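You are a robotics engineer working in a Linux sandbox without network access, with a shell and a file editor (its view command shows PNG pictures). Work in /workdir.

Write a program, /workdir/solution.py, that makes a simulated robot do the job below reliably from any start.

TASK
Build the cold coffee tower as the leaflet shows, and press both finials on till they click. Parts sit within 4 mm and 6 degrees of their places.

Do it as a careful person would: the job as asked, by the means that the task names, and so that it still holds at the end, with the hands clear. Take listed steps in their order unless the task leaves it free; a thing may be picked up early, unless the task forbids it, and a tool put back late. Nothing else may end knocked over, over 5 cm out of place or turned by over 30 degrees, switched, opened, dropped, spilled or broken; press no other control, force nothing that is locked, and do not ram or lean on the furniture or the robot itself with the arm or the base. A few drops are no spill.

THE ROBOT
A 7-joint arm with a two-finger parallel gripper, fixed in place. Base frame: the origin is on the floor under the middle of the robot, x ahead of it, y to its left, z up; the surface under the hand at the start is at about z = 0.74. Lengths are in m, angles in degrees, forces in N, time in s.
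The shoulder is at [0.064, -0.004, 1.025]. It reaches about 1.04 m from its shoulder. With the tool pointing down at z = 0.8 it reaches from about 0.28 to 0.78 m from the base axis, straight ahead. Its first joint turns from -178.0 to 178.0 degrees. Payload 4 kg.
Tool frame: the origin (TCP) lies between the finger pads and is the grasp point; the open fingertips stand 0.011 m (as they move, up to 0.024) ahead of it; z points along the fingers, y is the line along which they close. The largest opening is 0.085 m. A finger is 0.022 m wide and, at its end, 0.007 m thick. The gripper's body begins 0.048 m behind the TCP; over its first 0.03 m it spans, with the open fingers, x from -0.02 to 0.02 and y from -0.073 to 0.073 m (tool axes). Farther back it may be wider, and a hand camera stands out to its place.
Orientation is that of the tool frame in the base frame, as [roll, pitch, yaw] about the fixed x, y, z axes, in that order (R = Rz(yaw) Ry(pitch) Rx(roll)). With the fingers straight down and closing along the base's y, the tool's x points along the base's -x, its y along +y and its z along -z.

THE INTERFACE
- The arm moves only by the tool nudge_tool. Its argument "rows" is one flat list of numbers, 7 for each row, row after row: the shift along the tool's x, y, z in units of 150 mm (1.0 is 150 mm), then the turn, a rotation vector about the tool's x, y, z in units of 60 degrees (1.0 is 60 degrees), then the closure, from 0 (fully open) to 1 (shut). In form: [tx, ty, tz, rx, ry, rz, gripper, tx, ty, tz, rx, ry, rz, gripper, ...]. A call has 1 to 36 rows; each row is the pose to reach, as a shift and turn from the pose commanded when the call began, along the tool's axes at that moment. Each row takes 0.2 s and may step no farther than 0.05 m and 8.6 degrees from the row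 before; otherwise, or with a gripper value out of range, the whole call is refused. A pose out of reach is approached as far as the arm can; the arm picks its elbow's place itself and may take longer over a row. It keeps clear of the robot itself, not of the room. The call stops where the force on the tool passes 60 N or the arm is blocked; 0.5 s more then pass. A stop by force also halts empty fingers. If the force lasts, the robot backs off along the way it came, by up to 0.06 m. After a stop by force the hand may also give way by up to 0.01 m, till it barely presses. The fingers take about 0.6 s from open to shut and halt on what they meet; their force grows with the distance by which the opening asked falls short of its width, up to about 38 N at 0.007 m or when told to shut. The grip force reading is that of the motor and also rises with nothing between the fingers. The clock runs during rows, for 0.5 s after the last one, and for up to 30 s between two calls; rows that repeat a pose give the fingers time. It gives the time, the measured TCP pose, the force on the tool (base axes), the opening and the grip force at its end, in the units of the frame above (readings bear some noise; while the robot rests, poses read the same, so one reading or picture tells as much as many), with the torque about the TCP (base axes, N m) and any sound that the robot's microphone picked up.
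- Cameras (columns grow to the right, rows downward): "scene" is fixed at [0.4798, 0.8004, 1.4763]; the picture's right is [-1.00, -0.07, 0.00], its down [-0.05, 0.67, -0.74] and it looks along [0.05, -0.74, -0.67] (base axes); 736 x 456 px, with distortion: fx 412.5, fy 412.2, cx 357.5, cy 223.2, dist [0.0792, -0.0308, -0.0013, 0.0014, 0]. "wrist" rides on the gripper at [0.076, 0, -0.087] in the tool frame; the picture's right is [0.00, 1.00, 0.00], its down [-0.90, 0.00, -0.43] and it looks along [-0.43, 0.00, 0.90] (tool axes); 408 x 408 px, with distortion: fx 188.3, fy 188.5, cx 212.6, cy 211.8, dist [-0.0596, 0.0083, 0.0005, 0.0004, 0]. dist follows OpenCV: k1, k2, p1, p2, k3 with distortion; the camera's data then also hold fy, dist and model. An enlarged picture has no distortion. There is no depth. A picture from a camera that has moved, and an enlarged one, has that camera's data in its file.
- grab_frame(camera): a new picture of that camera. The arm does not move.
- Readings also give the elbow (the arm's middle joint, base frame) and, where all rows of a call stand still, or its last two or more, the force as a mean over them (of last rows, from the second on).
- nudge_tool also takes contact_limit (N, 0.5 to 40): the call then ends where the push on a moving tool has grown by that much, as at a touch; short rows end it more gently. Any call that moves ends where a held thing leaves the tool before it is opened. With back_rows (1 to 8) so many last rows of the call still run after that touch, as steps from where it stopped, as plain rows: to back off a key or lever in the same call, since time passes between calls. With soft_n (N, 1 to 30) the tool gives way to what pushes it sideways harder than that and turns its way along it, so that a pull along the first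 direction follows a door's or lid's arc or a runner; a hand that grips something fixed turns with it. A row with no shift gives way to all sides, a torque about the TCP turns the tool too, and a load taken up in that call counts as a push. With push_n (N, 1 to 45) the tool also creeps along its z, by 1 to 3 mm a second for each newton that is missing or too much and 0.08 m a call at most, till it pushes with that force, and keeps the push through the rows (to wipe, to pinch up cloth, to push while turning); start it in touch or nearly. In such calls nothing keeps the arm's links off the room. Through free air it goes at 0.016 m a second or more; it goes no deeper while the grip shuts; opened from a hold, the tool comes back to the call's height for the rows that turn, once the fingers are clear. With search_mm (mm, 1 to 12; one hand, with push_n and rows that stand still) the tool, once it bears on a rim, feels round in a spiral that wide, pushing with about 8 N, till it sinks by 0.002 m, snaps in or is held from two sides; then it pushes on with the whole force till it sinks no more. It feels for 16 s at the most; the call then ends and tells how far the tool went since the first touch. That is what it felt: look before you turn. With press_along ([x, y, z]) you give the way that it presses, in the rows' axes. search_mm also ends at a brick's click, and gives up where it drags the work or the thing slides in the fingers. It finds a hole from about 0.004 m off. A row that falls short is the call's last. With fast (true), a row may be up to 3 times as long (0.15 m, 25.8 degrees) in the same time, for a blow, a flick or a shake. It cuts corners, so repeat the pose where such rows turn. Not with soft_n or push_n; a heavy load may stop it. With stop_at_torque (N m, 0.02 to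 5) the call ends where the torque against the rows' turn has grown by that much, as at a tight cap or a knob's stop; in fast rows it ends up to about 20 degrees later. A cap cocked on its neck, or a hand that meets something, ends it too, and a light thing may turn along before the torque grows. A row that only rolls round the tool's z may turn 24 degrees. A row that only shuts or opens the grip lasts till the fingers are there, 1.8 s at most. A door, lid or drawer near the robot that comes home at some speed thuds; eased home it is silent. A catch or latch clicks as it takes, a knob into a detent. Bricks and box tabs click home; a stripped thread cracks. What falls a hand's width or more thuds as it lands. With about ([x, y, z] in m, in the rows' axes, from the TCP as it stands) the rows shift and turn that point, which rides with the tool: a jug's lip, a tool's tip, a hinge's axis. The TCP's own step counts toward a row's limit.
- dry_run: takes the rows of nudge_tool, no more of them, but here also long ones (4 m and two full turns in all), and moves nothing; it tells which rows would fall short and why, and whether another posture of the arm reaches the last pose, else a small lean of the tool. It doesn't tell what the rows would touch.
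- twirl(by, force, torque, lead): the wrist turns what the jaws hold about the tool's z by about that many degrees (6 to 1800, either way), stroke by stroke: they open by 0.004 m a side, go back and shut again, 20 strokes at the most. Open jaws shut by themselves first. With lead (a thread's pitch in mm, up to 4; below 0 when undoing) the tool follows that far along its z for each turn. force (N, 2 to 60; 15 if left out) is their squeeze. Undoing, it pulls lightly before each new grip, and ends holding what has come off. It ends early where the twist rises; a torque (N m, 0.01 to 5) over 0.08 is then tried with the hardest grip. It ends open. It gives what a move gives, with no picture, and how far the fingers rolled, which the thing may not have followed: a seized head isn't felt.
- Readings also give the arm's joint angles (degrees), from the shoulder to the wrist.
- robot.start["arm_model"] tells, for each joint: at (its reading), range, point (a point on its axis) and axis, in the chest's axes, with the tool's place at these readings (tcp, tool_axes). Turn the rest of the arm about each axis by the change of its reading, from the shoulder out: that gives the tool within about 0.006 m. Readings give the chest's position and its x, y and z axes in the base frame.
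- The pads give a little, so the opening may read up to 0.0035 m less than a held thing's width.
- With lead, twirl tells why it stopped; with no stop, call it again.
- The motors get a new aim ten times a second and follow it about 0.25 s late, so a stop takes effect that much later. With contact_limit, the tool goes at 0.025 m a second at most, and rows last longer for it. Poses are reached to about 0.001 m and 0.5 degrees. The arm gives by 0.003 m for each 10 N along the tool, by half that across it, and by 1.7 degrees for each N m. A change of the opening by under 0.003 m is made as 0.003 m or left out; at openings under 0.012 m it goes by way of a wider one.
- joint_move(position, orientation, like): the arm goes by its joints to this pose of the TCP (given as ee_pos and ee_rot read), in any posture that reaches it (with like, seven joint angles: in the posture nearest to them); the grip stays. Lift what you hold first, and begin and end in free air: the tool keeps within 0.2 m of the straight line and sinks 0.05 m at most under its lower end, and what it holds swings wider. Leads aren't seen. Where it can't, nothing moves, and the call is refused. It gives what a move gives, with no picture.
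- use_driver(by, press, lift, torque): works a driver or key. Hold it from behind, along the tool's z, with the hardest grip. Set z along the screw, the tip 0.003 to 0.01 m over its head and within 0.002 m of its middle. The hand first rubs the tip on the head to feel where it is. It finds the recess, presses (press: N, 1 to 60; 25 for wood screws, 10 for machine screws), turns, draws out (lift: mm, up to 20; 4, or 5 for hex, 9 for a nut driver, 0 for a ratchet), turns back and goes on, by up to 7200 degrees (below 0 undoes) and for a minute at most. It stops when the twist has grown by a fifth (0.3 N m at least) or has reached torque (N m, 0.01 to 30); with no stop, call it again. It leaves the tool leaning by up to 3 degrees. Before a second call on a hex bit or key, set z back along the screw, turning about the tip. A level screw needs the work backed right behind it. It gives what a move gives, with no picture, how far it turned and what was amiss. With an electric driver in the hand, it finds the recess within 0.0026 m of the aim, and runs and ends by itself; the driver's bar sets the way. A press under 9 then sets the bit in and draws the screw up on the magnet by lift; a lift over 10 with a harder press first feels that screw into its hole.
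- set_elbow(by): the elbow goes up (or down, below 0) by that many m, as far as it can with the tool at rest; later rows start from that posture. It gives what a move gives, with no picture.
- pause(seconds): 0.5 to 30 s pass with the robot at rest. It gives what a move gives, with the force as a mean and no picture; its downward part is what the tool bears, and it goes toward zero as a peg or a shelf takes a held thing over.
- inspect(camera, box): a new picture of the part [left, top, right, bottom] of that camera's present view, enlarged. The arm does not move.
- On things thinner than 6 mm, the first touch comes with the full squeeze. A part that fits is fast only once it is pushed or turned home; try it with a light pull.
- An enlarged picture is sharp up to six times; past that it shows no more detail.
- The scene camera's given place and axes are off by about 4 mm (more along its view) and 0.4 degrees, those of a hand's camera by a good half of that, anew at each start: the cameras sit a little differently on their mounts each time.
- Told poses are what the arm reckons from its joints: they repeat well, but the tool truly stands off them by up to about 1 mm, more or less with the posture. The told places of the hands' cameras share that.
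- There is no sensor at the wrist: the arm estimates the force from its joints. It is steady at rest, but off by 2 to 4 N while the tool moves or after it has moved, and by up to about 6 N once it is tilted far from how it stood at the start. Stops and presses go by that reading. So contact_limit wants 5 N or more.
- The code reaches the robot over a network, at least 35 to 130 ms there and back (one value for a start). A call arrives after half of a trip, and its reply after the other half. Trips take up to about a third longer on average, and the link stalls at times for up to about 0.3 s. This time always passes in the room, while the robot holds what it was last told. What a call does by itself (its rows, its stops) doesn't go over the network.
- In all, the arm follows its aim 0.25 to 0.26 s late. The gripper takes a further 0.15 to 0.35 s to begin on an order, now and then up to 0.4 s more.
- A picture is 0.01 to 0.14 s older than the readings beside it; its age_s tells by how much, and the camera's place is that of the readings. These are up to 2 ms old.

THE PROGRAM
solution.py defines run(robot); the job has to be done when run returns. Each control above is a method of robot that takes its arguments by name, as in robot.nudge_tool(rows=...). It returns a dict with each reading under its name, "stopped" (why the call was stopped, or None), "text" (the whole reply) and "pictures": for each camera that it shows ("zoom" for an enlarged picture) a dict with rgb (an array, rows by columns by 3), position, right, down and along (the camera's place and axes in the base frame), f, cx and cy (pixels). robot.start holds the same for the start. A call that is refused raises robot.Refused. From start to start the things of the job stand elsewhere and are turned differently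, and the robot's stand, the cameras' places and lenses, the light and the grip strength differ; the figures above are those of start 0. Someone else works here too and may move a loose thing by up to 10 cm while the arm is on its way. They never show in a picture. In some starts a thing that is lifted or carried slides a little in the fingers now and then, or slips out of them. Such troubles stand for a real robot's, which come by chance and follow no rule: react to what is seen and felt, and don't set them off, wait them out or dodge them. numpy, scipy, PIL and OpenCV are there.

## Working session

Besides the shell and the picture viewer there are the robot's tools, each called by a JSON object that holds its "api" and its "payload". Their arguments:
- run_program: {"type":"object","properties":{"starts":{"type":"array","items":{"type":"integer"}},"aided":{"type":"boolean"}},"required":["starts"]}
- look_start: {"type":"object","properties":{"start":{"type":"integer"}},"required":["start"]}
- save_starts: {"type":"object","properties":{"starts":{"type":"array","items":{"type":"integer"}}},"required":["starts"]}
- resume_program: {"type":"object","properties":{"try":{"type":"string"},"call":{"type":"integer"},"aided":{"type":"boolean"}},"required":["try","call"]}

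Start 0 reads:
time: 0.0
ee_pos: [0.3446, 0.303, 1.0372]
ee_rot: [-179.9, -0.1, -179.8]
ft_force: [0.0, 0.0, 0.0]
wrist_torque: [0.0, 0.0, 0.0]
finger_gap: 0.0851
grasp_force: 0.0
joint angles: [45.2, 15.7, -1.9, 89.7, 0.5, 74.7, 133.0]
elbow: [0.144, 0.0769, 1.4299]
chest position: [0.0001, 0.0, 1.0248]
chest axes: [[1.0, -0.0002, 0.0], [0.0002, 1.0, 0.0], [0.0, 0.0, 1.0]]
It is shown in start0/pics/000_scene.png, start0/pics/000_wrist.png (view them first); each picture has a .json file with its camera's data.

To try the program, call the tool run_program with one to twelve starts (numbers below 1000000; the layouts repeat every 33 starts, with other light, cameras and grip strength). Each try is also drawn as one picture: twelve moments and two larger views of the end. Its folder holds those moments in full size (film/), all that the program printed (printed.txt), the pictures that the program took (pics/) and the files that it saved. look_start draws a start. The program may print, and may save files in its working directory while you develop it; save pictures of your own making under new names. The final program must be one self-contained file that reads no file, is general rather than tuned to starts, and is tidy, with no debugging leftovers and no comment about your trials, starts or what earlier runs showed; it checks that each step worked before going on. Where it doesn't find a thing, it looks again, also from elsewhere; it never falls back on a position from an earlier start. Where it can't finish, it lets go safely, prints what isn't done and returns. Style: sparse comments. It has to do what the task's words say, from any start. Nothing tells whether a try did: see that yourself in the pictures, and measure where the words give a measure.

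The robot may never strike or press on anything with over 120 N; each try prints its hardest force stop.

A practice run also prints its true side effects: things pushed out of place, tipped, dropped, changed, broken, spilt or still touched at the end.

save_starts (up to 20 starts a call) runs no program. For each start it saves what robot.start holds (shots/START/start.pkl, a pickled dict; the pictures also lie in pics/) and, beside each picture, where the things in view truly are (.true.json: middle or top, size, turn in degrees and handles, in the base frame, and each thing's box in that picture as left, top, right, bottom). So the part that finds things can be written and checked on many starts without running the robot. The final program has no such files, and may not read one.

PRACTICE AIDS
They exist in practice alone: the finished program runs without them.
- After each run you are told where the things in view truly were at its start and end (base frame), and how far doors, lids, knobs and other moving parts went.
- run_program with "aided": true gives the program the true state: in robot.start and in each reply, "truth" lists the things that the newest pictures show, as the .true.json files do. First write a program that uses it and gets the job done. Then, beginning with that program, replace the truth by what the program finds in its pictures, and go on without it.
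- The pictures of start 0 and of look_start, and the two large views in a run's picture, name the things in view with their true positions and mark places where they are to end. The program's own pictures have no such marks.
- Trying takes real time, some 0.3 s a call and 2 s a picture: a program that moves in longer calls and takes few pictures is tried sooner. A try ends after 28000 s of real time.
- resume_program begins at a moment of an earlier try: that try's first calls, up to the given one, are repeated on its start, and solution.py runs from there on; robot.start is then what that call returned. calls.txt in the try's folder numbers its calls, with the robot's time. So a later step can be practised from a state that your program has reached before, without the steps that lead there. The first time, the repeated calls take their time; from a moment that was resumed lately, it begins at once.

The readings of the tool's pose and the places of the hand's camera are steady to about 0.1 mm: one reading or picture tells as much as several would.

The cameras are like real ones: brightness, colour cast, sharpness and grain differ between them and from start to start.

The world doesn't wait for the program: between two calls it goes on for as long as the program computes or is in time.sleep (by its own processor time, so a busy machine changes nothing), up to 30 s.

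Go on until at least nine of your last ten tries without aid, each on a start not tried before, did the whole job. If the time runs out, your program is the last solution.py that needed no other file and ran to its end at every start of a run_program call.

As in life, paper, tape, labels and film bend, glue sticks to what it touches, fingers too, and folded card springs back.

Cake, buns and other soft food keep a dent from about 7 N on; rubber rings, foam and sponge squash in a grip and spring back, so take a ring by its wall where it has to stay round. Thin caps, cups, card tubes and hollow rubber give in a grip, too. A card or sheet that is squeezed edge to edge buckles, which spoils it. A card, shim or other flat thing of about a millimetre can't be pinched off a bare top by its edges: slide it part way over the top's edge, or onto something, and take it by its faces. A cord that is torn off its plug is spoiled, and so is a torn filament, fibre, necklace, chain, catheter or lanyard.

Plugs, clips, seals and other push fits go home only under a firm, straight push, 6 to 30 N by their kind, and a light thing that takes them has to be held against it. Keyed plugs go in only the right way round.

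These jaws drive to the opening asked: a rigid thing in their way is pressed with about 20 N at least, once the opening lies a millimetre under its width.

```bash
cd /workdir; ls -laR . | head -50; cat start0/pics/*.json; nproc; free -g; python3 -c "import cv2, scipy, numpy; print(cv2.__version__, scipy.__version__, numpy.__version__)"
```

```text
.:
total 16
drwxr-xr-x  4 agent agent 4096 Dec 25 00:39 .
drwxr-xr-x 22 root  root  4096 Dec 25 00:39 ..
drwxr-xr-x  2 agent agent 4096 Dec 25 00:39 pics
drwxr-xr-x  3 agent agent 4096 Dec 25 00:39 start0

./pics:
total 8
drwxr-xr-x 2 agent agent 4096 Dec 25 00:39 .
drwxr-xr-x 4 agent agent 4096 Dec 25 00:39 ..

./start0:
total 12
drwxr-xr-x 3 agent agent 4096 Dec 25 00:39 .
drwxr-xr-x 4 agent agent 4096 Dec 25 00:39 ..
drwxr-xr-x 2 agent agent 4096 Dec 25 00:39 pics

./start0/pics:
total 772
drwxr-xr-x 2 agent agent   4096 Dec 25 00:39 .
drwxr-xr-x 3 agent agent   4096 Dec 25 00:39 ..
-rw-r--r-- 1 agent agent    276 Jan  1  1970 000_scene.json
-rw-r--r-- 1 agent agent 508539 Jan  1  1970 000_scene.png
-rw-r--r-- 1 agent agent    272 Jan  1  1970 000_wrist.json
-rw-r--r-- 1 agent agent 261580 Jan  1  1970 000_wrist.png
{"position": [0.4798, 0.8004, 1.4763], "right": [-0.9977, -0.0682, 0.0], "down": [-0.046, 0.6725, -0.7387], "along": [0.0504, -0.737, -0.6741], "f": 412.5, "cx": 357.5, "cy": 223.2, "fy": 412.2, "dist": [0.0792, -0.0308, -0.0013, 0.0014, 0], "model": "radial", "age_s": 0.079}{"position": [0.2695, 0.303, 1.1239], "right": [-0.0039, 1.0, 0.0001], "down": [0.9027, 0.0035, 0.4303], "along": [0.4303, 0.0018, -0.9027], "f": 188.3, "cx": 212.6, "cy": 211.8, "fy": 188.5, "dist": [-0.0596, 0.0083, 0.0005, 0.0004, 0], "model": "radial", "age_s": 0.104}2
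               total        used        free      shared  buff/cache   available
Mem:               3           0           3           0           0           3
Swap:              0           0           0
4.12.0 1.16.1 2.3.5
```

View /workdir/start0/pics/000_scene.png

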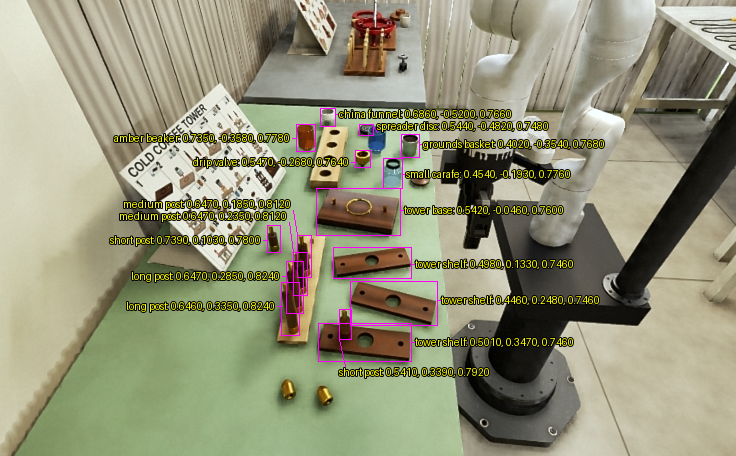

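View /workdir/start0/pics/000_wrist.png

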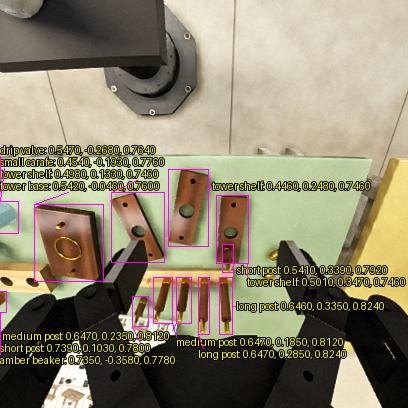

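{"api": "save_starts", "payload": {"starts": [0,1,2,3,4,5,6,7,8,9,10,11,12,13,14,15,16,17,18,19]}}

```text
shots/0: start.pkl, pics/000_scene.true.json, pics/000_wrist.true.json
shots/1: start.pkl, pics/000_scene.true.json, pics/000_wrist.true.json
shots/2: start.pkl, pics/000_scene.true.json, pics/000_wrist.true.json
shots/3: start.pkl, pics/000_scene.true.json, pics/000_wrist.true.json
shots/4: start.pkl, pics/000_scene.true.json, pics/000_wrist.true.json
shots/5: start.pkl, pics/000_scene.true.json, pics/000_wrist.true.json
shots/6: start.pkl, pics/000_scene.true.json, pics/000_wrist.true.json
shots/7: start.pkl, pics/000_scene.true.json, pics/000_wrist.true.json
shots/8: start.pkl, pics/000_scene.true.json, pics/000_wrist.true.json
shots/9: start.pkl, pics/000_scene.true.json, pics/000_wrist.true.json
shots/10: start.pkl, pics/000_scene.true.json, pics/000_wrist.true.json
shots/11: start.pkl, pics/000_scene.true.json, pics/000_wrist.true.json
shots/12: start.pkl, pics/000_scene.true.json, pics/000_wrist.true.json
shots/13: start.pkl, pics/000_scene.true.json, pics/000_wrist.true.json
shots/14: start.pkl, pics/000_scene.true.json, pics/000_wrist.true.json
shots/15: start.pkl, pics/000_scene.true.json, pics/000_wrist.true.json
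shots/16: start.pkl, pics/000_scene.true.json, pics/000_wrist.true.json
shots/17: start.pkl, pics/000_scene.true.json, pics/000_wrist.true.json
shots/18: start.pkl, pics/000_scene.true.json, pics/000_wrist.true.json
shots/19: start.pkl, pics/000_scene.true.json, pics/000_wrist.true.json
```

{"api": "look_start", "payload": {"start": 1}}

```text
time: 0.0
ee_pos: [0.509, 0.1908, 0.9881]
ee_rot: [-180.0, 0.0, 180.0]
ft_force: [0.0, 0.0, 0.0]
wrist_torque: [0.0, 0.0, 0.0]
finger_gap: 0.0851
grasp_force: 0.1
joint angles: [-0.5, 32.3, -39.2, 81.1, 20.5, 73.9, 140.0]
elbow: [0.281, -0.009, 1.3832]
chest position: [0.0001, 0.0002, 1.0247]
chest axes: [[1.0, -0.0002, 0.0], [0.0002, 1.0, 0.0], [0.0, 0.0, 1.0]]
pictures: runs/002_start1/pics/000_scene.png, runs/002_start1/pics/000_wrist.png
```

{"api": "save_starts", "payload": {"starts": [20,21,22,23,24,25,26,27,28,29,30,31,32]}}

```text
shots/20: start.pkl, pics/000_scene.true.json, pics/000_wrist.true.json
shots/21: start.pkl, pics/000_scene.true.json, pics/000_wrist.true.json
shots/22: start.pkl, pics/000_scene.true.json, pics/000_wrist.true.json
shots/23: start.pkl, pics/000_scene.true.json, pics/000_wrist.true.json
shots/24: start.pkl, pics/000_scene.true.json, pics/000_wrist.true.json
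shots/25: start.pkl, pics/000_scene.true.json, pics/000_wrist.true.json
shots/26: start.pkl, pics/000_scene.true.json, pics/000_wrist.true.json
shots/27: start.pkl, pics/000_scene.true.json, pics/000_wrist.true.json
shots/28: start.pkl, pics/000_scene.true.json, pics/000_wrist.true.json
shots/29: start.pkl, pics/000_scene.true.json, pics/000_wrist.true.json
shots/30: start.pkl, pics/000_scene.true.json, pics/000_wrist.true.json
shots/31: start.pkl, pics/000_scene.true.json, pics/000_wrist.true.json
shots/32: start.pkl, pics/000_scene.true.json, pics/000_wrist.true.json
```

```bash
cd /workdir; ls shots/0 shots/0/pics; cat shots/0/pics/000_scene.true.json; python3 -c "
import pickle
d=pickle.load(open('shots/0/start.pkl','rb'))
for k,v in d.items():
    if k!='pictures': print(k,v)
for k,v in d['pictures'].items():
    print(k,{a:(b if a!='rgb' else b.shape) for a,b in v.items()})
"
```

```text
shots/0:
pics
start.pkl

shots/0/pics:
000_scene.json
000_scene.png
000_scene.true.json
000_wrist.json
000_wrist.png
000_wrist.true.json
{"time_s": 0.0, "things": [{"name": "tower base", "centre": [0.542, -0.046, 0.76], "size": [0.2, 0.13, 0.04], "yaw": -9.0, "tilt": 0, "foot_top_z": [0.74, 0.78], "box": [316, 188, 400, 235]}, {"name": "medium post", "centre": [0.647, 0.235, 0.812], "size": [0.022, 0.022, 0.12], "yaw": -90.0, "tilt": 0, "foot_top_z": [0.752, 0.872], "box": [293, 252, 307, 295]}, {"name": "medium post", "centre": [0.647, 0.185, 0.812], "size": [0.022, 0.022, 0.12], "yaw": -90.0, "tilt": 0, "foot_top_z": [0.752, 0.872], "box": [297, 235, 311, 277]}, {"name": "tower shelf", "centre": [0.498, 0.133, 0.746], "size": [0.176, 0.056, 0.012], "yaw": -165.0, "tilt": 0, "foot_top_z": [0.74, 0.752], "box": [333, 247, 411, 278]}, {"name": "short post", "centre": [0.541, 0.339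, 0.792], "size": [0.022, 0.022, 0.08], "yaw": 34.0, "tilt": 0, "foot_top_z": [0.752, 0.832], "box": [339, 309, 351, 339]}, {"name": "short post", "centre": [0.739, 0.103, 0.78], "size": [0.022, 0.022, 0.08], "yaw": 125.0, "tilt": 0, "foot_top_z": [0.74, 0.82], "box": [267, 225, 280, 252]}, {"name": "tower shelf", "centre": [0.446, 0.248, 0.746], "size": [0.176, 0.056, 0.012], "yaw": -14.0, "tilt": 0, "foot_top_z": [0.74, 0.752], "box": [350, 281, 437, 325]}, {"name": "long post", "centre": [0.646, 0.335, 0.824], "size": [0.022, 0.022, 0.145], "yaw": -90.0, "tilt": 0, "foot_top_z": [0.752, 0.897], "box": [281, 282, 299, 335]}, {"name": "long post", "centre": [0.647, 0.285, 0.824], "size": [0.022, 0.022, 0.145], "yaw": -90.0, "tilt": 0, "foot_top_z": [0.752, 0.897], "box": [286, 261, 303, 313]}, {"name": "tower shelf", "centre": [0.501, 0.347, 0.746], "size": [0.176, 0.056, 0.012], "yaw": -3.0, "tilt": 0, "foot_top_z": [0.74, 0.752], "box": [318, 323, 411, 361]}, {"name": "small carafe", "centre": [0.454, -0.193, 0.776], "size": [0.056, 0.056, 0.072], "yaw": 86.0, "tilt": 0, "foot_top_z": [0.74, 0.812], "box": [383, 158, 402, 188]}, {"name": "china funnel", "centre": [0.686, -0.52, 0.766], "size": [0.052, 0.052, 0.052], "yaw": 62.0, "tilt": 0, "foot_top_z": [0.74, 0.792], "box": [320, 108, 335, 126]}, {"name": "amber beaker", "centre": [0.735, -0.358, 0.778], "size": [0.054, 0.054, 0.077], "yaw": 59.0, "tilt": 0, "foot_top_z": [0.74, 0.817], "box": [296, 124, 315, 151]}, {"name": "grounds basket", "centre": [0.402, -0.354, 0.768], "size": [0.055, 0.055, 0.057], "yaw": -168.0, "tilt": 0, "foot_top_z": [0.74, 0.797], "box": [401, 134, 419, 157]}, {"name": "spreader disc", "centre": [0.544, -0.482, 0.748], "size": [0.055, 0.055, 0.016], "yaw": -54.0, "tilt": 0, "foot_top_z":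 [0.74, 0.755], "box": [359, 124, 373, 135]}, {"name": "drip valve", "centre": [0.547, -0.268, 0.764], "size": [0.046, 0.046, 0.048], "yaw": 29.0, "tilt": 0, "foot_top_z": [0.74, 0.788], "box": [355, 150, 370, 167]}]}stopped None
text time: 0.0
ee_pos: [0.3446, 0.303, 1.0372]
ee_rot: [-179.9, -0.1, -179.8]
ft_force: [0.0, 0.0, 0.0]
wrist_torque: [0.0, 0.0, 0.0]
finger_gap: 0.0851
grasp_force: 0.0
joint angles: [45.2, 15.7, -1.9, 89.7, 0.5, 74.7, 133.0]
elbow: [0.144, 0.0769, 1.4299]
chest position: [0.0001, 0.0, 1.0248]
chest axes: [[1.0, -0.0002, 0.0], [0.0002, 1.0, 0.0], [0.0, 0.0, 1.0]]
time 0.0
ee_pos [0.3446, 0.303, 1.0372]
ee_rot [-179.9, -0.1, -179.8]
ft_force [0.0, 0.0, 0.0]
wrist_torque [0.0, 0.0, 0.0]
finger_gap 0.0851
grasp_force 0.0
joint angles [45.2, 15.7, -1.9, 89.7, 0.5, 74.7, 133.0]
elbow [0.144, 0.0769, 1.4299]
chest position [0.0001, 0.0, 1.0248]
chest axes [[1.0, -0.0002, 0.0], [0.0002, 1.0, 0.0], [0.0, 0.0, 1.0]]
arm_model {'at': [45.19, 15.69, -1.9, 89.75, 0.54, 74.67, 133.03], 'range': [[-175.0, 175.0], [-126.0, 126.0], [-175.0, 175.0], [2.0, 145.0], [-175.0, 175.0], [-117.0, 117.0], [-175.0, 175.0]], 'point': [[0.06, 0.0, -0.1284], [0.0638, -0.0038, 0.0], [0.1084, 0.0321, 0.2025], [0.1439, 0.0768, 0.4051], [0.2758, 0.2285, 0.3497], [0.3451, 0.3034, 0.3216], [0.3448, 0.3033, 0.1541]], 'axis': [[0.0, 0.0, 1.0], [-0.7094, 0.7048, 0.0], [-0.1906, -0.1918, -0.9627], [-0.7315, 0.6817, 0.009], [-0.6555, -0.7068, 0.266], [-0.7333, 0.6799, -0.0002], [0.001, 0.0014, 1.0]], 'slides': [False, False, False, False, False, False, False], 'tcp': [0.3447, 0.3031, 0.0121], 'tool_axes': [[-1.0, -0.0034, 0.001], [-0.0034, 1.0, -0.0014], [-0.001, -0.0014, -1.0]]}
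scene {'position': array([0.4798, 0.8004, 1.4763]), 'right': array([-0.9977, -0.0682,  0.    ]), 'down': array([-0.046 ,  0.6725, -0.7387]), 'along': array([ 0.0504, -0.737 , -0.6741]), 'f': 412.5, 'cx': 357.5, 'cy': 223.2, 'fy': 412.2, 'dist': array([ 0.0792, -0.0308, -0.0013,  0.0014,  0.    ]), 'model': 'radial', 'age_s': 0.079, 'rgb': (456, 736, 3)}
wrist {'position': array([0.2695, 0.303 , 1.1239]), 'right': array([-3.9e-03,  1.0e+00,  1.0e-04]), 'down': array([0.9027, 0.0035, 0.4303]), 'along': array([ 0.4303,  0.0018, -0.9027]), 'f': 188.3, 'cx': 212.6, 'cy': 211.8, 'fy': 188.5, 'dist': array([-0.0596,  0.0083,  0.0005,  0.0004,  0.    ]), 'model': 'radial', 'age_s': 0.104, 'rgb': (408, 408, 3)}
```

View /workdir/runs/002_start1/pics/000_scene.png

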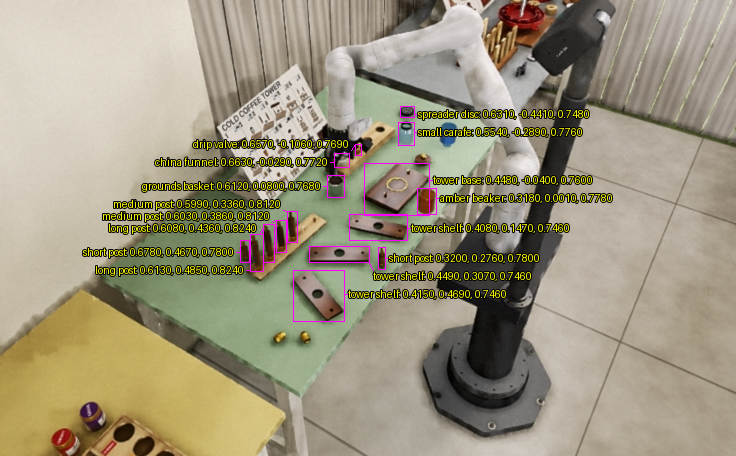

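```bash
cd /workdir; cat > solution.py <<'E'
def run(robot):
    print(robot.start.get('truth'))
    for box in ([110,75,300,275],[120,110,220,210],[180,80,280,180],[150,170,250,270],[200,140,300,240],[290,95,440,245],[260,215,450,415],[295,100,365,170],[350,110,440,200]):
        r=robot.inspect(camera='scene',box=box)
        print({k:v for k,v in r.items() if k not in('pictures','truth')})
        print({k:{a:(b if a!='rgb' else b.shape) for a,b in v.items()} for k,v in r['pictures'].items()})
E
python3 - <<'E'
from PIL import Image
import glob
for part in range(3):
    W=Image.new('RGB',(736*3,456*4))
    for i in range(12):
        s=part*12+i
        if s>32: break
        W.paste(Image.open(f'shots/{s}/pics/000_scene.png'),((i%3)*736,(i//3)*456))
    W.save(f'pics/sheet{part}.png')
E
```

```text
(no output)
```

{"api": "run_program", "payload": {"starts": [0], "aided": true}}

```text
start 0: the program ran to its end; ended at 0 s after 9 calls; force stops 0; side effects: none; picture: runs/004_start0/film.png
truly, at the start (base frame, m): tower base middle [0.542, -0.046, 0.76], turned -9.0 degrees; medium post middle [0.647, 0.235, 0.812], turned -90.0 degrees; medium post middle [0.647, 0.185, 0.812], turned -90.0 degrees; tower shelf middle [0.498, 0.133, 0.746], turned -165.0 degrees; short post middle [0.541, 0.339, 0.792], turned 34.0 degrees; short post middle [0.739, 0.103, 0.78], turned 125.0 degrees; tower shelf middle [0.446, 0.248, 0.746], turned -14.0 degrees; long post middle [0.646, 0.335, 0.824], turned -90.0 degrees; long post middle [0.647, 0.285, 0.824], turned -90.0 degrees; tower shelf middle [0.501, 0.347, 0.746], turned -3.0 degrees; small carafe middle [0.454, -0.193, 0.776], turned 86.0 degrees; china funnel middle [0.686,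 -0.52, 0.766], turned 62.0 degrees; amber beaker middle [0.735, -0.358, 0.778], turned 59.0 degrees; grounds basket middle [0.402, -0.354, 0.768], turned -168.0 degrees; spreader disc middle [0.544, -0.482, 0.748], turned -54.0 degrees; drip valve middle [0.547, -0.268, 0.764], turned 29.0 degrees
truly, at the end (base frame, m): tower base middle [0.542, -0.046, 0.76], turned -9.0 degrees; medium post middle [0.647, 0.235, 0.812], turned -90.0 degrees; medium post middle [0.647, 0.185, 0.812], turned -90.0 degrees; tower shelf middle [0.498, 0.133, 0.746], turned -165.0 degrees; short post middle [0.541, 0.339, 0.792], turned 34.0 degrees; short post middle [0.739, 0.103, 0.78], turned 125.0 degrees; tower shelf middle [0.446, 0.248, 0.746], turned -14.0 degrees; long post middle [0.646, 0.335, 0.824], turned -90.0 degrees; long post middle [0.647, 0.285, 0.824], turned -90.0 degrees; tower shelf middle [0.501, 0.347, 0.746], turned -3.0 degrees; small carafe middle [0.454, -0.193, 0.776], turned 86.0 degrees; china funnel middle [0.686, -0.52, 0.766], turned 62.0 degrees; amber beaker middle [0.735, -0.358, 0.778], turned 59.0 degrees; grounds basket middle [0.402, -0.354, 0.768], turned -168.0 degrees; spreader disc middle [0.544, -0.482, 0.748], turned -54.0 degrees; drip valve middle [0.547, -0.268, 0.764], turned 29.0 degrees
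7387]), 'along': array([ 0.0504, -0.737 , -0.6741]), 'f': 1893.6, 'cx': 946.4, 'cy': 649.7, 'age_s': 0.096, 'rgb': (454, 736, 3)}}
{'stopped': None, 'text': '4.57 times; it has an f, cx and cy of its own', '4.57 times; it has an f, cx and cy of its own': ''}
{'zoom': {'position': array([0.4798, 0.8004, 1.4763]), 'right': array([-0.9977, -0.0682,  0.    ]), 'down': array([-0.046 ,  0.6725, -0.7387]), 'along': array([ 0.0504, -0.737 , -0.6741]), 'f': 1884.4, 'cx': 1078.9, 'cy': 241.3, 'age_s': 0.102, 'rgb': (454, 736, 3)}}
{'stopped': None, 'text': '4.56 times; it has an f, cx and cy of its own', '4.56 times; it has an f, cx and cy of its own': ''}
{'zoom': {'position': array([0.4798, 0.8004, 1.4763]), 'right': array([-0.9977, -0.0682,  0.    ]), 'down': array([-0.046 ,  0.6725, -0.7387]), 'along': array([ 0.0504, -0.737 , -0.6741]), 'f': 1879.8, 'cx': 854.2, 'cy': 377.6, 'age_s': 0.095, 'rgb': (454, 736, 3)}}
{'stopped': None, 'text': '3.05 times; it has an f, cx and cy of its own', '3.05 times; it has an f, cx and cy of its own': ''}
{'zoom': {'position': array([0.4798, 0.8004, 1.4763]), 'right': array([-0.9977, -0.0682,  0.    ]), 'down': array([-0.046 ,  0.6725, -0.7387]), 'along': array([ 0.0504, -0.737 , -0.6741]), 'f': 1257.3, 'cx': 345.4, 'cy': 387.7, 'age_s': 0.102, 'rgb': (454, 736, 3)}}
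{'stopped': None, 'text': '2.30 times; it has an f, cx and cy of its own', '2.30 times; it has an f, cx and cy of its own': ''}
{'zoom': {'position': array([0.4798, 0.8004, 1.4763]), 'right': array([-0.9977, -0.0682,  0.    ]), 'down': array([-0.046 ,  0.6725, -0.7387]), 'along': array([ 0.0504, -0.737 , -0.6741]), 'f': 948.7, 'cx': 373.8, 'cy': 18.7, 'age_s': 0.095, 'rgb': (454, 736, 3)}}
{'stopped': None, 'text': '6.57 times; it has an f, cx and cy of its own', '6.57 times; it has an f, cx and cy of its own': ''}
{'zoom': {'position': array([0.4798, 0.8004, 1.4763]), 'right': array([-0.9977, -0.0682,  0.    ]), 'down': array([-0.046 ,  0.6725, -0.7387]), 'along': array([ 0.0504, -0.737 , -0.6741]), 'f': 2708.6, 'cx': 548.1, 'cy': 802.9, 'age_s': 0.078, 'rgb': (454, 736, 3)}}
{'stopped': None, 'text': '5.08 times; it has an f, cx and cy of its own', '5.08 times; it has an f, cx and cy of its own': ''}
{'zoom': {'position': array([0.4798, 0.8004, 1.4763]), 'right': array([-0.9977, -0.0682,  0.    ]), 'down': array([-0.046 ,  0.6725, -0.7387]), 'along': array([ 0.0504, -0.737 , -0.6741]), 'f': 2095.8, 'cx': 178.3, 'cy': 571.5, 'age_s': 0.105, 'rgb': (454, 736, 3)}}
```

```bash
cd /workdir; ls runs/004_start0 runs/004_start0/*/; head -c 1500 runs/004_start0/printed.txt; cat runs/004_start0/calls.txt
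```

```text
runs/004_start0:
calls.txt
film
film.png
pics
printed.txt
solution.py

runs/004_start0/film/:
00_0s.png
01_0s.png
02_0s.png
03_0s.png
04_0s.png
05_0s.png
06_0s.png
07_0s.png
08_0s.png
09_0s.png
10_0s.png
11_0s.png

runs/004_start0/pics/:
000_scene.json
000_scene.png
000_wrist.json
000_wrist.png
001_zoom.json
001_zoom.png
002_zoom.json
002_zoom.png
003_zoom.json
003_zoom.png
004_zoom.json
004_zoom.png
005_zoom.json
005_zoom.png
006_zoom.json
006_zoom.png
007_zoom.json
007_zoom.png
008_zoom.json
008_zoom.png
009_zoom.json
009_zoom.png
[{'name': 'tower base', 'centre': [0.542, -0.046, 0.76], 'size': [0.2, 0.13, 0.04], 'yaw': -9.0, 'tilt': 0, 'foot_top_z': [0.74, 0.78]}, {'name': 'medium post', 'centre': [0.647, 0.235, 0.812], 'size': [0.022, 0.022, 0.12], 'yaw': -90.0, 'tilt': 0, 'foot_top_z': [0.752, 0.872]}, {'name': 'medium post', 'centre': [0.647, 0.185, 0.812], 'size': [0.022, 0.022, 0.12], 'yaw': -90.0, 'tilt': 0, 'foot_top_z': [0.752, 0.872]}, {'name': 'tower shelf', 'centre': [0.498, 0.133, 0.746], 'size': [0.176, 0.056, 0.012], 'yaw': -165.0, 'tilt': 0, 'foot_top_z': [0.74, 0.752]}, {'name': 'short post', 'centre': [0.541, 0.339, 0.792], 'size': [0.022, 0.022, 0.08], 'yaw': 34.0, 'tilt': 0, 'foot_top_z': [0.752, 0.832]}, {'name': 'short post', 'centre': [0.739, 0.103, 0.78], 'size': [0.022, 0.022, 0.08], 'yaw': 125.0, 'tilt': 0, 'foot_top_z': [0.74, 0.82]}, {'name': 'tower shelf', 'centre': [0.446, 0.248, 0.746], 'size': [0.176, 0.056, 0.012], 'yaw': -14.0, 'tilt': 0, 'foot_top_z': [0.74, 0.752]}, {'name': 'long post', 'centre': [0.646, 0.335, 0.824], 'size': [0.022, 0.022, 0.145], 'yaw': -90.0, 'tilt': 0, 'foot_top_z': [0.752, 0.897]}, {'name': 'long post', 'centre': [0.647, 0.285, 0.824], 'size': [0.022, 0.022, 0.145], 'yaw': -90.0, 'tilt': 0, 'foot_top_z':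 [0.752, 0.897]}, {'name': 'tower shelf', 'centre': [0.501, 0.347, 0.746], 'size': [0.176, 0.056, 0.012], 'yaw': -3.0, 'tilt': 0, 'foot_top_z': [0.74, 0.752]}, {'name': 'small carafe', 'centre': [0.454, -0.193, 0.776], 'size': [0.056, 0.056, 0.1 0.0 s inspect
2 0.1 s inspect
3 0.1 s inspect
4 0.2 s inspect
5 0.2 s inspect
6 0.3 s inspect
7 0.3 s inspect
8 0.4 s inspect
9 0.5 s inspect
```

View /workdir/runs/004_start0/film.png

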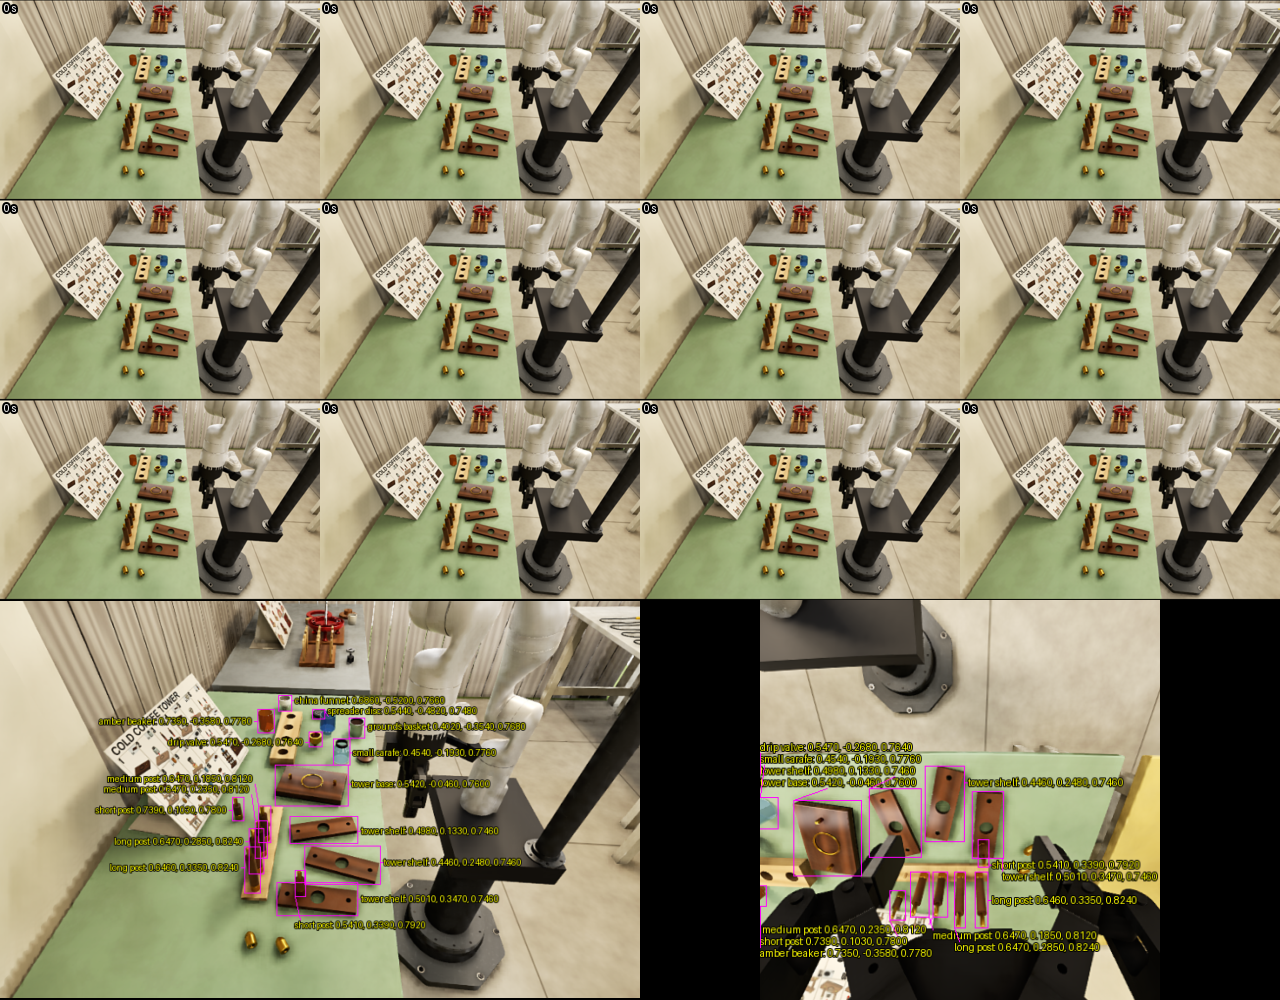

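View /workdir/pics/sheet0.png

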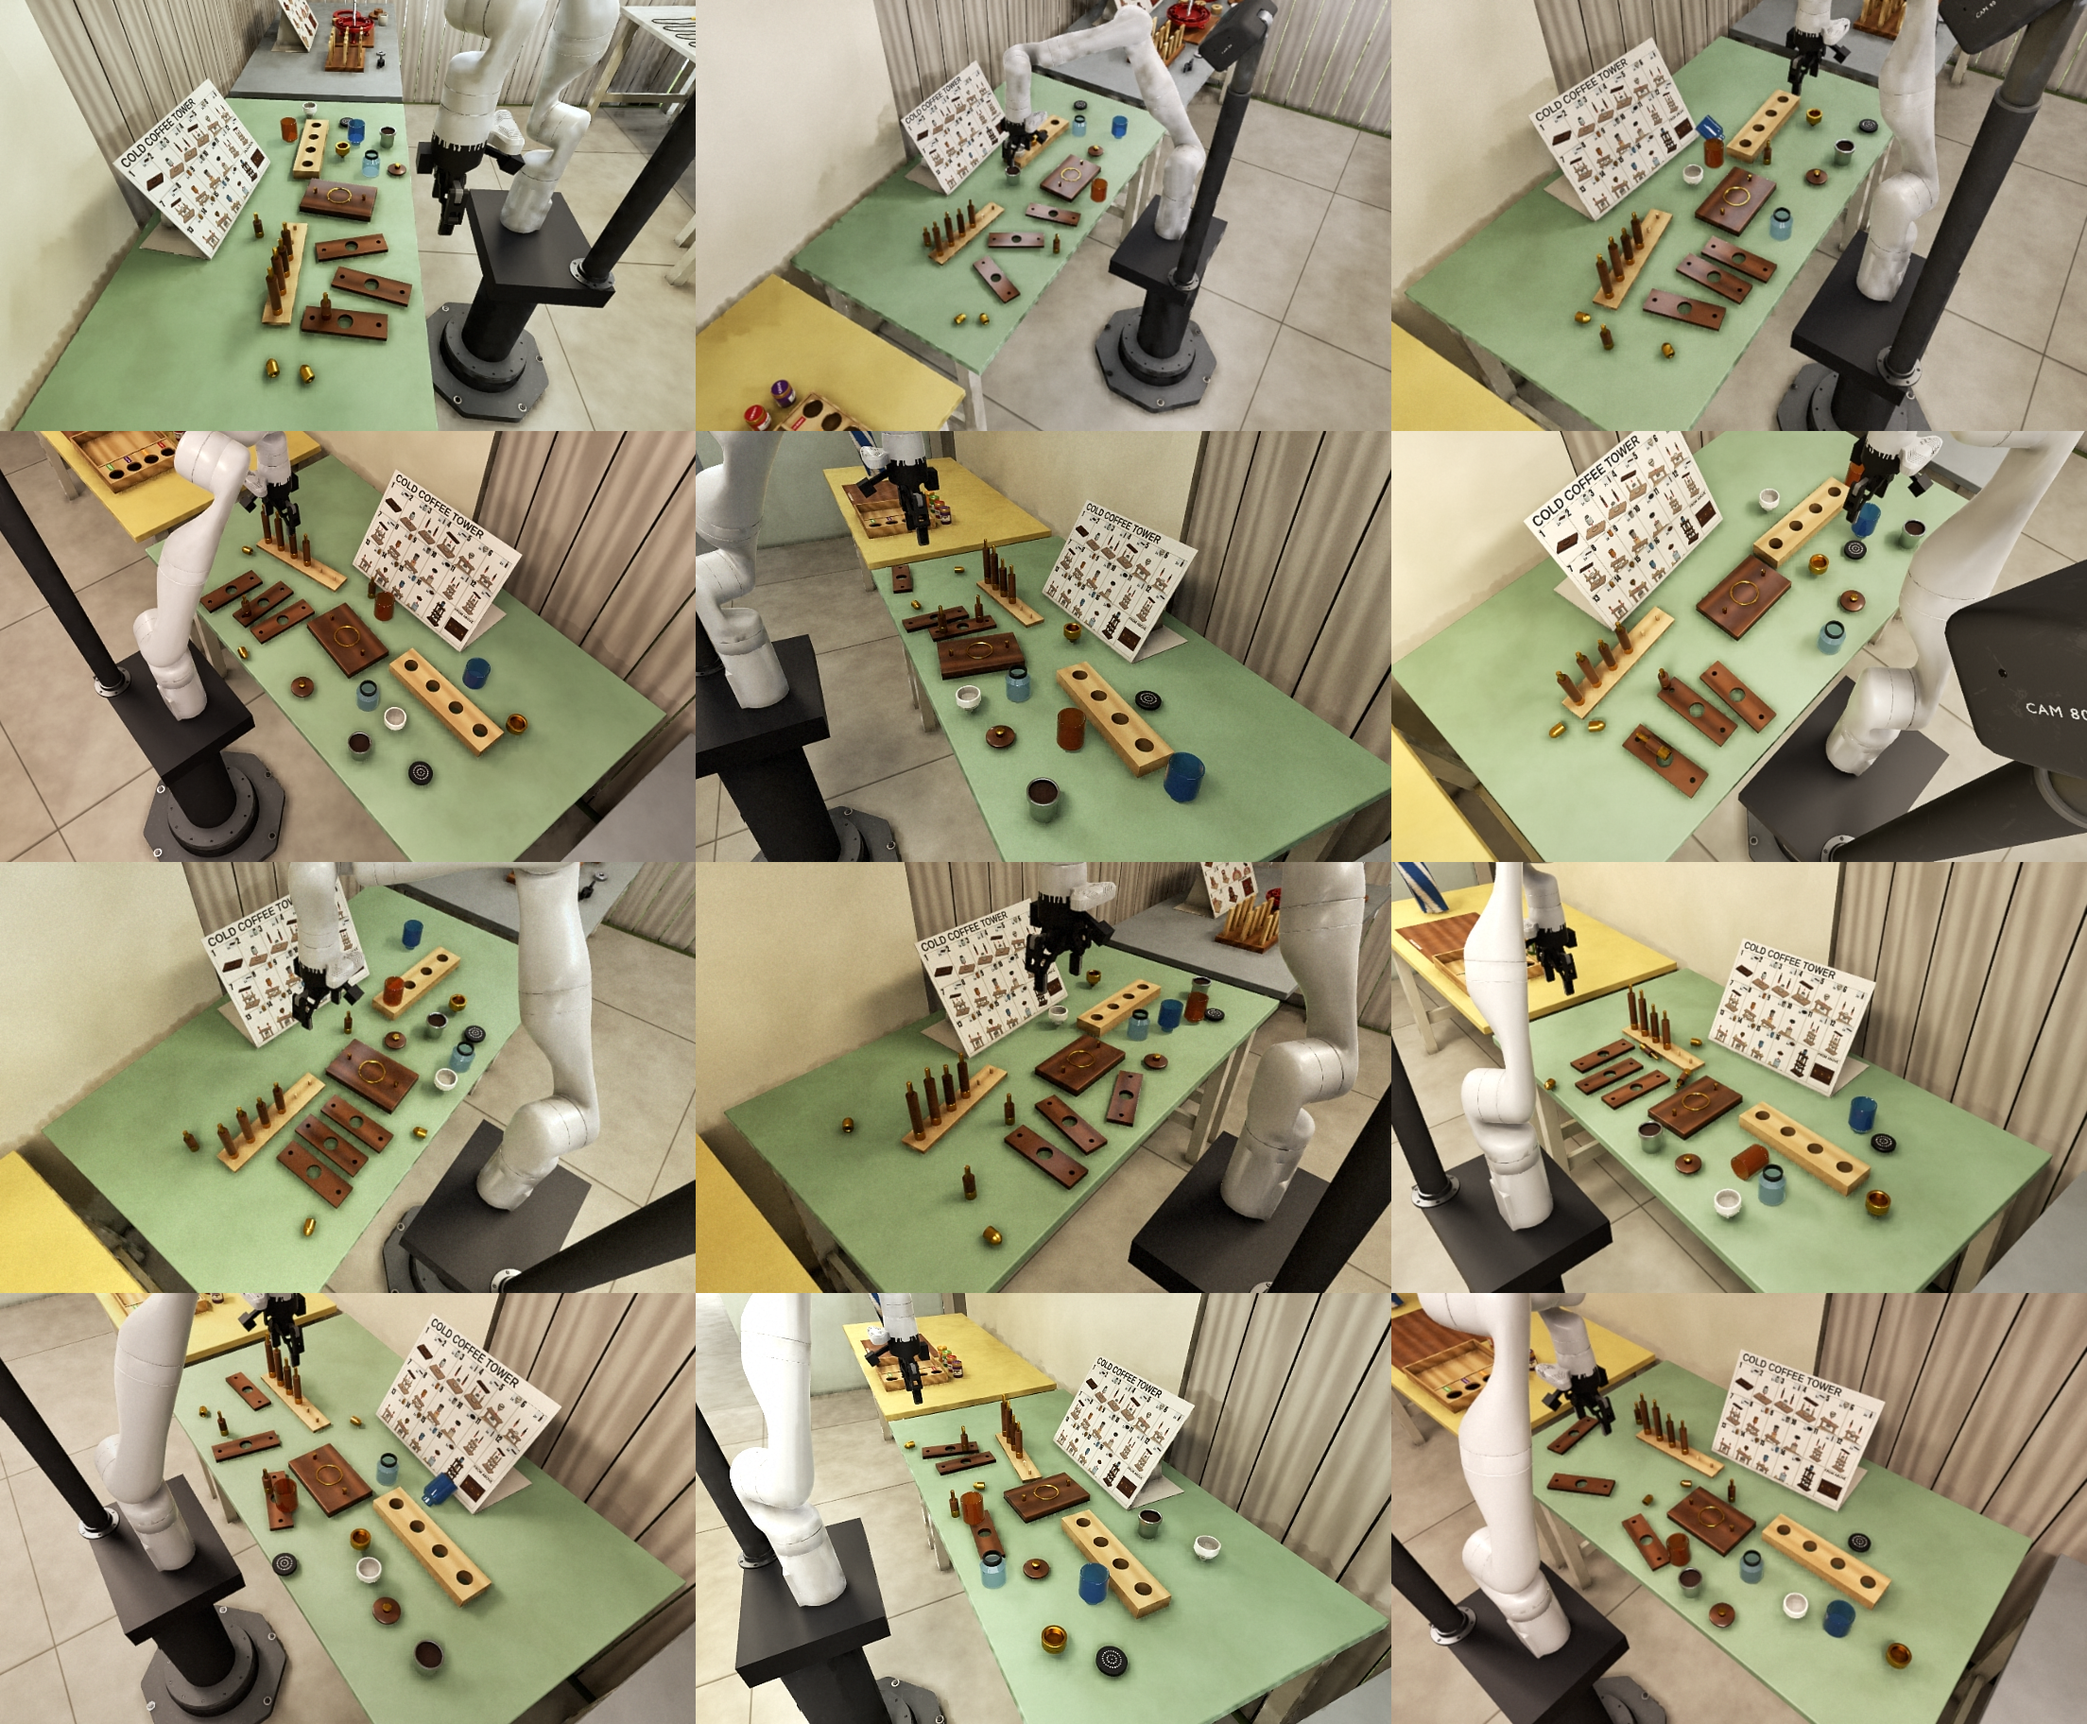

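View /workdir/runs/004_start0/pics/001_zoom.png

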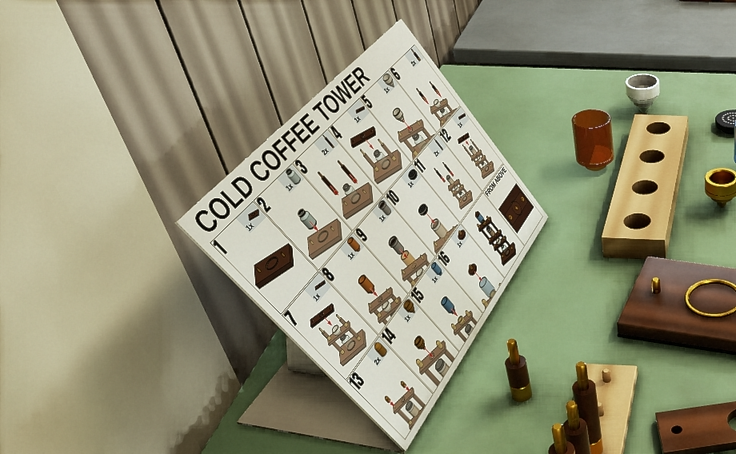

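```bash
cd /workdir; python3 - <<'E'
import json,glob,pickle
import numpy as np
for s in range(33):
    d=pickle.load(open(f'shots/{s}/start.pkl','rb'))
    p=d['pictures']['scene'];w=d['pictures']['wrist']
    print(s,'ee',d['ee_pos'],d['ee_rot'],'chest',d['chest position'],'cam',p['position'],p['f'],p['rgb'].shape,'w',w['f'],w['rgb'].shape)
E
```

```text
0 ee [0.3446, 0.303, 1.0372] [-179.9, -0.1, -179.8] chest [0.0001, 0.0, 1.0248] cam [0.4798 0.8004 1.4763] 412.5 (456, 736, 3) w 188.3 (408, 408, 3)
1 ee [0.509, 0.1908, 0.9881] [-180.0, 0.0, 180.0] chest [0.0001, 0.0002, 1.0247] cam [-0.2517  1.3163  2.1196] 613.2 (456, 736, 3) w 188.3 (408, 408, 3)
2 ee [0.4056, -0.2556, 1.0132] [180.0, 0.0, 180.0] chest [0.0001, -0.0001, 1.0247] cam [-0.0719  0.836   1.8276] 613.2 (456, 736, 3) w 188.3 (408, 408, 3)
3 ee [0.4711, 0.1455, 0.999] [179.9, 0.0, 180.0] chest [0.0, 0.0001, 1.0249] cam [-0.101  -0.7911  2.0083] 613.2 (456, 736, 3) w 188.3 (408, 408, 3)
4 ee [0.4337, -0.0353, 1.0693] [179.9, 0.1, 179.9] chest [-0.0, -0.0001, 1.0248] cam [ 0.2444 -0.9658  1.4306] 486.0 (456, 736, 3) w 188.3 (408, 408, 3)
5 ee [0.3273, -0.3241, 0.9946] [-179.9, 0.2, 180.0] chest [0.0, -0.0001, 1.0248] cam [0.0483 0.3666 1.7108] 505.8 (456, 736, 3) w 188.3 (408, 408, 3)
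6 ee [0.5362, 0.0135, 0.9831] [-180.0, 0.0, -180.0] chest [0.0001, -0.0001, 1.0248] cam [0.1284 0.4712 1.6474] 454.6 (456, 736, 3) w 188.3 (408, 408, 3)
7 ee [0.4543, 0.0704, 1.0714] [-180.0, 0.0, 179.9] chest [0.0, -0.0, 1.0249] cam [-0.0195  0.6596  1.4409] 496.4 (456, 736, 3) w 188.3 (408, 408, 3)
8 ee [0.3602, 0.3469, 1.0093] [-180.0, 0.0, 180.0] chest [-0.0, 0.0002, 1.0248] cam [-0.1742 -0.8525  1.6332] 613.2 (456, 736, 3) w 188.3 (408, 408, 3)
9 ee [0.4796, 0.1956, 0.9956] [179.9, -0.1, 179.9] chest [0.0001, 0.0, 1.0249] cam [ 0.0736 -0.6569  1.6194] 477.9 (456, 736, 3) w 188.3 (408, 408, 3)
10 ee [0.3759, 0.3531, 0.9874] [180.0, 0.1, 180.0] chest [0.0001, -0.0001, 1.0246] cam [ 0.1966 -0.7464  1.4381] 446.3 (456, 736, 3) w 188.3 (408, 408, 3)
11 ee [0.4132, 0.2013, 0.9999] [-180.0, 0.0, -180.0] chest [0.0001, -0.0, 1.0249] cam [-0.0442 -0.5954  1.6846] 492.9 (456, 736, 3) w 188.3 (408, 408, 3)
12 ee [0.4981, -0.2167, 1.0557] [180.0, 0.0, 180.0] chest [0.0001, 0.0002, 1.0247] cam [0.2116 0.4909 1.6669] 381.7 (456, 736, 3) w 188.3 (408, 408, 3)
13 ee [0.495, -0.2228, 0.9916] [180.0, 0.0, -180.0] chest [-0.0, 0.0001, 1.0249] cam [-0.1283 -1.0743  1.6152] 613.2 (456, 736, 3) w 188.3 (408, 408, 3)
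14 ee [0.3662, -0.3257, 0.9946] [-180.0, 0.0, -180.0] chest [-0.0002, 0.0001, 1.0249] cam [0.2356 0.612  1.7284] 384.6 (456, 736, 3) w 188.3 (408, 408, 3)
15 ee [0.4343, 0.1782, 1.0598] [-180.0, -0.1, 180.0] chest [0.0, 0.0, 1.0247] cam [ 0.0957 -0.7084  1.5453] 444.5 (456, 736, 3) w 188.3 (408, 408, 3)
16 ee [0.4074, 0.1114, 1.0607] [-180.0, 0.1, 179.8] chest [-0.0001, 0.0001, 1.0247] cam [ 0.2505 -0.5407  1.7239] 413.3 (456, 736, 3) w 188.3 (408, 408, 3)
17 ee [0.444, -0.1195, 1.0889] [180.0, 0.0, 180.0] chest [-0.0001, -0.0001, 1.0248] cam [0.1029 0.8883 1.5296] 393.4 (456, 736, 3) w 188.3 (408, 408, 3)
18 ee [0.4463, 0.3103, 1.0393] [180.0, 0.0, 179.8] chest [0.0001, 0.0001, 1.0248] cam [ 0.3647 -0.791   1.5954] 396.5 (456, 736, 3) w 188.3 (408, 408, 3)
19 ee [0.3246, -0.3632, 1.0295] [179.9, 0.1, 179.9] chest [0.0002, -0.0001, 1.0247] cam [0.1883 0.5336 1.7075] 421.1 (456, 736, 3) w 188.3 (408, 408, 3)
20 ee [0.4703, 0.2718, 1.0228] [-180.0, 0.0, -180.0] chest [-0.0002, 0.0, 1.0247] cam [ 0.0796 -0.8487  1.7994] 613.2 (456, 736, 3) w 188.3 (408, 408, 3)
21 ee [0.5137, -0.1768, 1.0033] [180.0, 0.0, -180.0] chest [0.0001, 0.0, 1.0247] cam [0.1113 0.7933 1.4631] 454.1 (456, 736, 3) w 188.3 (408, 408, 3)
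22 ee [0.4533, 0.0743, 1.0393] [-179.9, 0.0, 180.0] chest [-0.0001, -0.0, 1.0248] cam [-0.1084 -0.6552  1.4502] 613.2 (456, 736, 3) w 188.3 (408, 408, 3)
23 ee [0.4599, 0.0015, 1.0571] [-180.0, 0.0, 179.8] chest [0.0002, -0.0, 1.025] cam [-0.0115  0.498   1.6174] 497.4 (456, 736, 3) w 188.3 (408, 408, 3)
24 ee [0.4595, 0.097, 1.0924] [180.0, 0.2, -180.0] chest [-0.0001, -0.0, 1.0249] cam [-0.3812  0.8324  1.7393] 613.2 (456, 736, 3) w 188.3 (408, 408, 3)
25 ee [0.2757, 0.3491, 1.0766] [-180.0, 0.0, -180.0] chest [-0.0002, 0.0, 1.0247] cam [ 0.1832 -0.5718  1.6469] 431.2 (456, 736, 3) w 188.3 (408, 408, 3)
26 ee [0.4952, -0.1018, 1.051] [180.0, 0.0, 180.0] chest [-0.0, 0.0001, 1.0249] cam [0.0256 0.7435 1.4563] 497.8 (456, 736, 3) w 188.3 (408, 408, 3)
27 ee [0.453, 0.0771, 1.0242] [-180.0, 0.0, 180.0] chest [0.0, -0.0001, 1.0247] cam [ 0.1386 -1.2127  1.5831] 613.2 (456, 736, 3) w 188.3 (408, 408, 3)
28 ee [0.3498, -0.2988, 1.0145] [-179.9, 0.0, -179.9] chest [0.0002, 0.0001, 1.0249] cam [-0.0864  0.7864  1.937 ] 570.6 (456, 736, 3) w 188.3 (408, 408, 3)
29 ee [0.4427, -0.3154, 1.0598] [180.0, 0.0, 180.0] chest [-0.0, -0.0, 1.0248] cam [0.1898 0.666  1.5596] 432.9 (456, 736, 3) w 188.3 (408, 408, 3)
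30 ee [0.4514, -0.0872, 1.0866] [-180.0, 0.0, 180.0] chest [0.0002, 0.0, 1.0247] cam [0.1129 0.788  1.4158] 446.5 (456, 736, 3) w 188.3 (408, 408, 3)
31 ee [0.4024, 0.2742, 0.9881] [-180.0, 0.1, 180.0] chest [0.0001, -0.0001, 1.0247] cam [ 0.1453 -0.5405  1.7042] 438.0 (456, 736, 3) w 188.3 (408, 408, 3)
32 ee [0.5361, -0.0865, 1.0198] [-180.0, 0.0, -180.0] chest [0.0, 0.0001, 1.0249] cam [0.2908 0.6791 1.4791] 405.3 (456, 736, 3) w 188.3 (408, 408, 3)
```

```bash
cd /workdir; mkdir -p dev; cat > dev/base.py <<'E'
import numpy as np, cv2
from scipy.spatial.transform import Rotation as Rot

def rpy(r): return Rot.from_euler('xyz', r, degrees=True).as_matrix()
def Rz(a): return Rot.from_euler('z', a, degrees=True).as_matrix()
def Ry(a): return Rot.from_euler('y', a, degrees=True).as_matrix()
def Rx(a): return Rot.from_euler('x', a, degrees=True).as_matrix()
DOWN = np.diag([-1., 1, -1])

class Arm:
    def __init__(s, robot):
        s.r = robot; s.last = robot.start
        s.p = np.array(robot.start['ee_pos']); s.R = rpy(robot.start['ee_rot']); s.g = 0.
    def rows(s, way, step=0.045, ang=8.):
        out = []; p0, R0, g0 = s.p, s.R, s.g
        for p, R, g in way:
            p = np.array(p, float)
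            rv = Rot.from_matrix(R0.T @ R).as_rotvec()
            n = max(1, int(np.ceil(max(np.linalg.norm(p - p0) / step, np.degrees(np.linalg.norm(rv)) / ang))))
            for i in range(1, n + 1):
                out.append((p0 + (p - p0) * i / n, R0 @ Rot.from_rotvec(rv * i / n).as_matrix(), g))
            p0, R0 = p, R
        return out
    def send(s, poses, **kw):
        flat = []
        for p, R, g in poses:
            flat += list(s.R.T @ (p - s.p) / 0.15) + list(np.degrees(Rot.from_matrix(s.R.T @ R).as_rotvec()) / 60) + [g]
        r = s.r.nudge_tool(rows=[float(x) for x in flat], **kw)
        s.last = r
        s.p, s.R, s.g = poses[-1]
        if r['stopped']:
            s.p = np.array(r['ee_pos']); s.R = rpy(r['ee_rot'])
        return r
    def go(s, p, R=None, g=None, step=0.045, **kw):
        ps = s.rows([(p, s.R if R is None else R, s.g if g is None else g)], step)
        for i in range(0, len(ps), 20):
            r = s.send(ps[i:i+20], **kw)
            if r['stopped']: break
        return r
E
cat dev/base.py > solution.py; cat >> solution.py <<'E'
def run(robot):
    a=Arm(robot)
    r=a.go([0.66,0.02,1.05],DOWN)
    print(r['text'], list(r['pictures']))
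    r=a.go([0.68,0.02,1.00],Ry(-35)@DOWN)
    print(r['text'])
    robot.grab_frame(camera='wrist')
    robot.inspect(camera='wrist',box=[50,50,360,300])
    for x in (70,160,250):
        for y in (90,170):
            robot.inspect(camera='wrist',box=[x,y,x+110,y+110])
E
```

```text
(no output)
```

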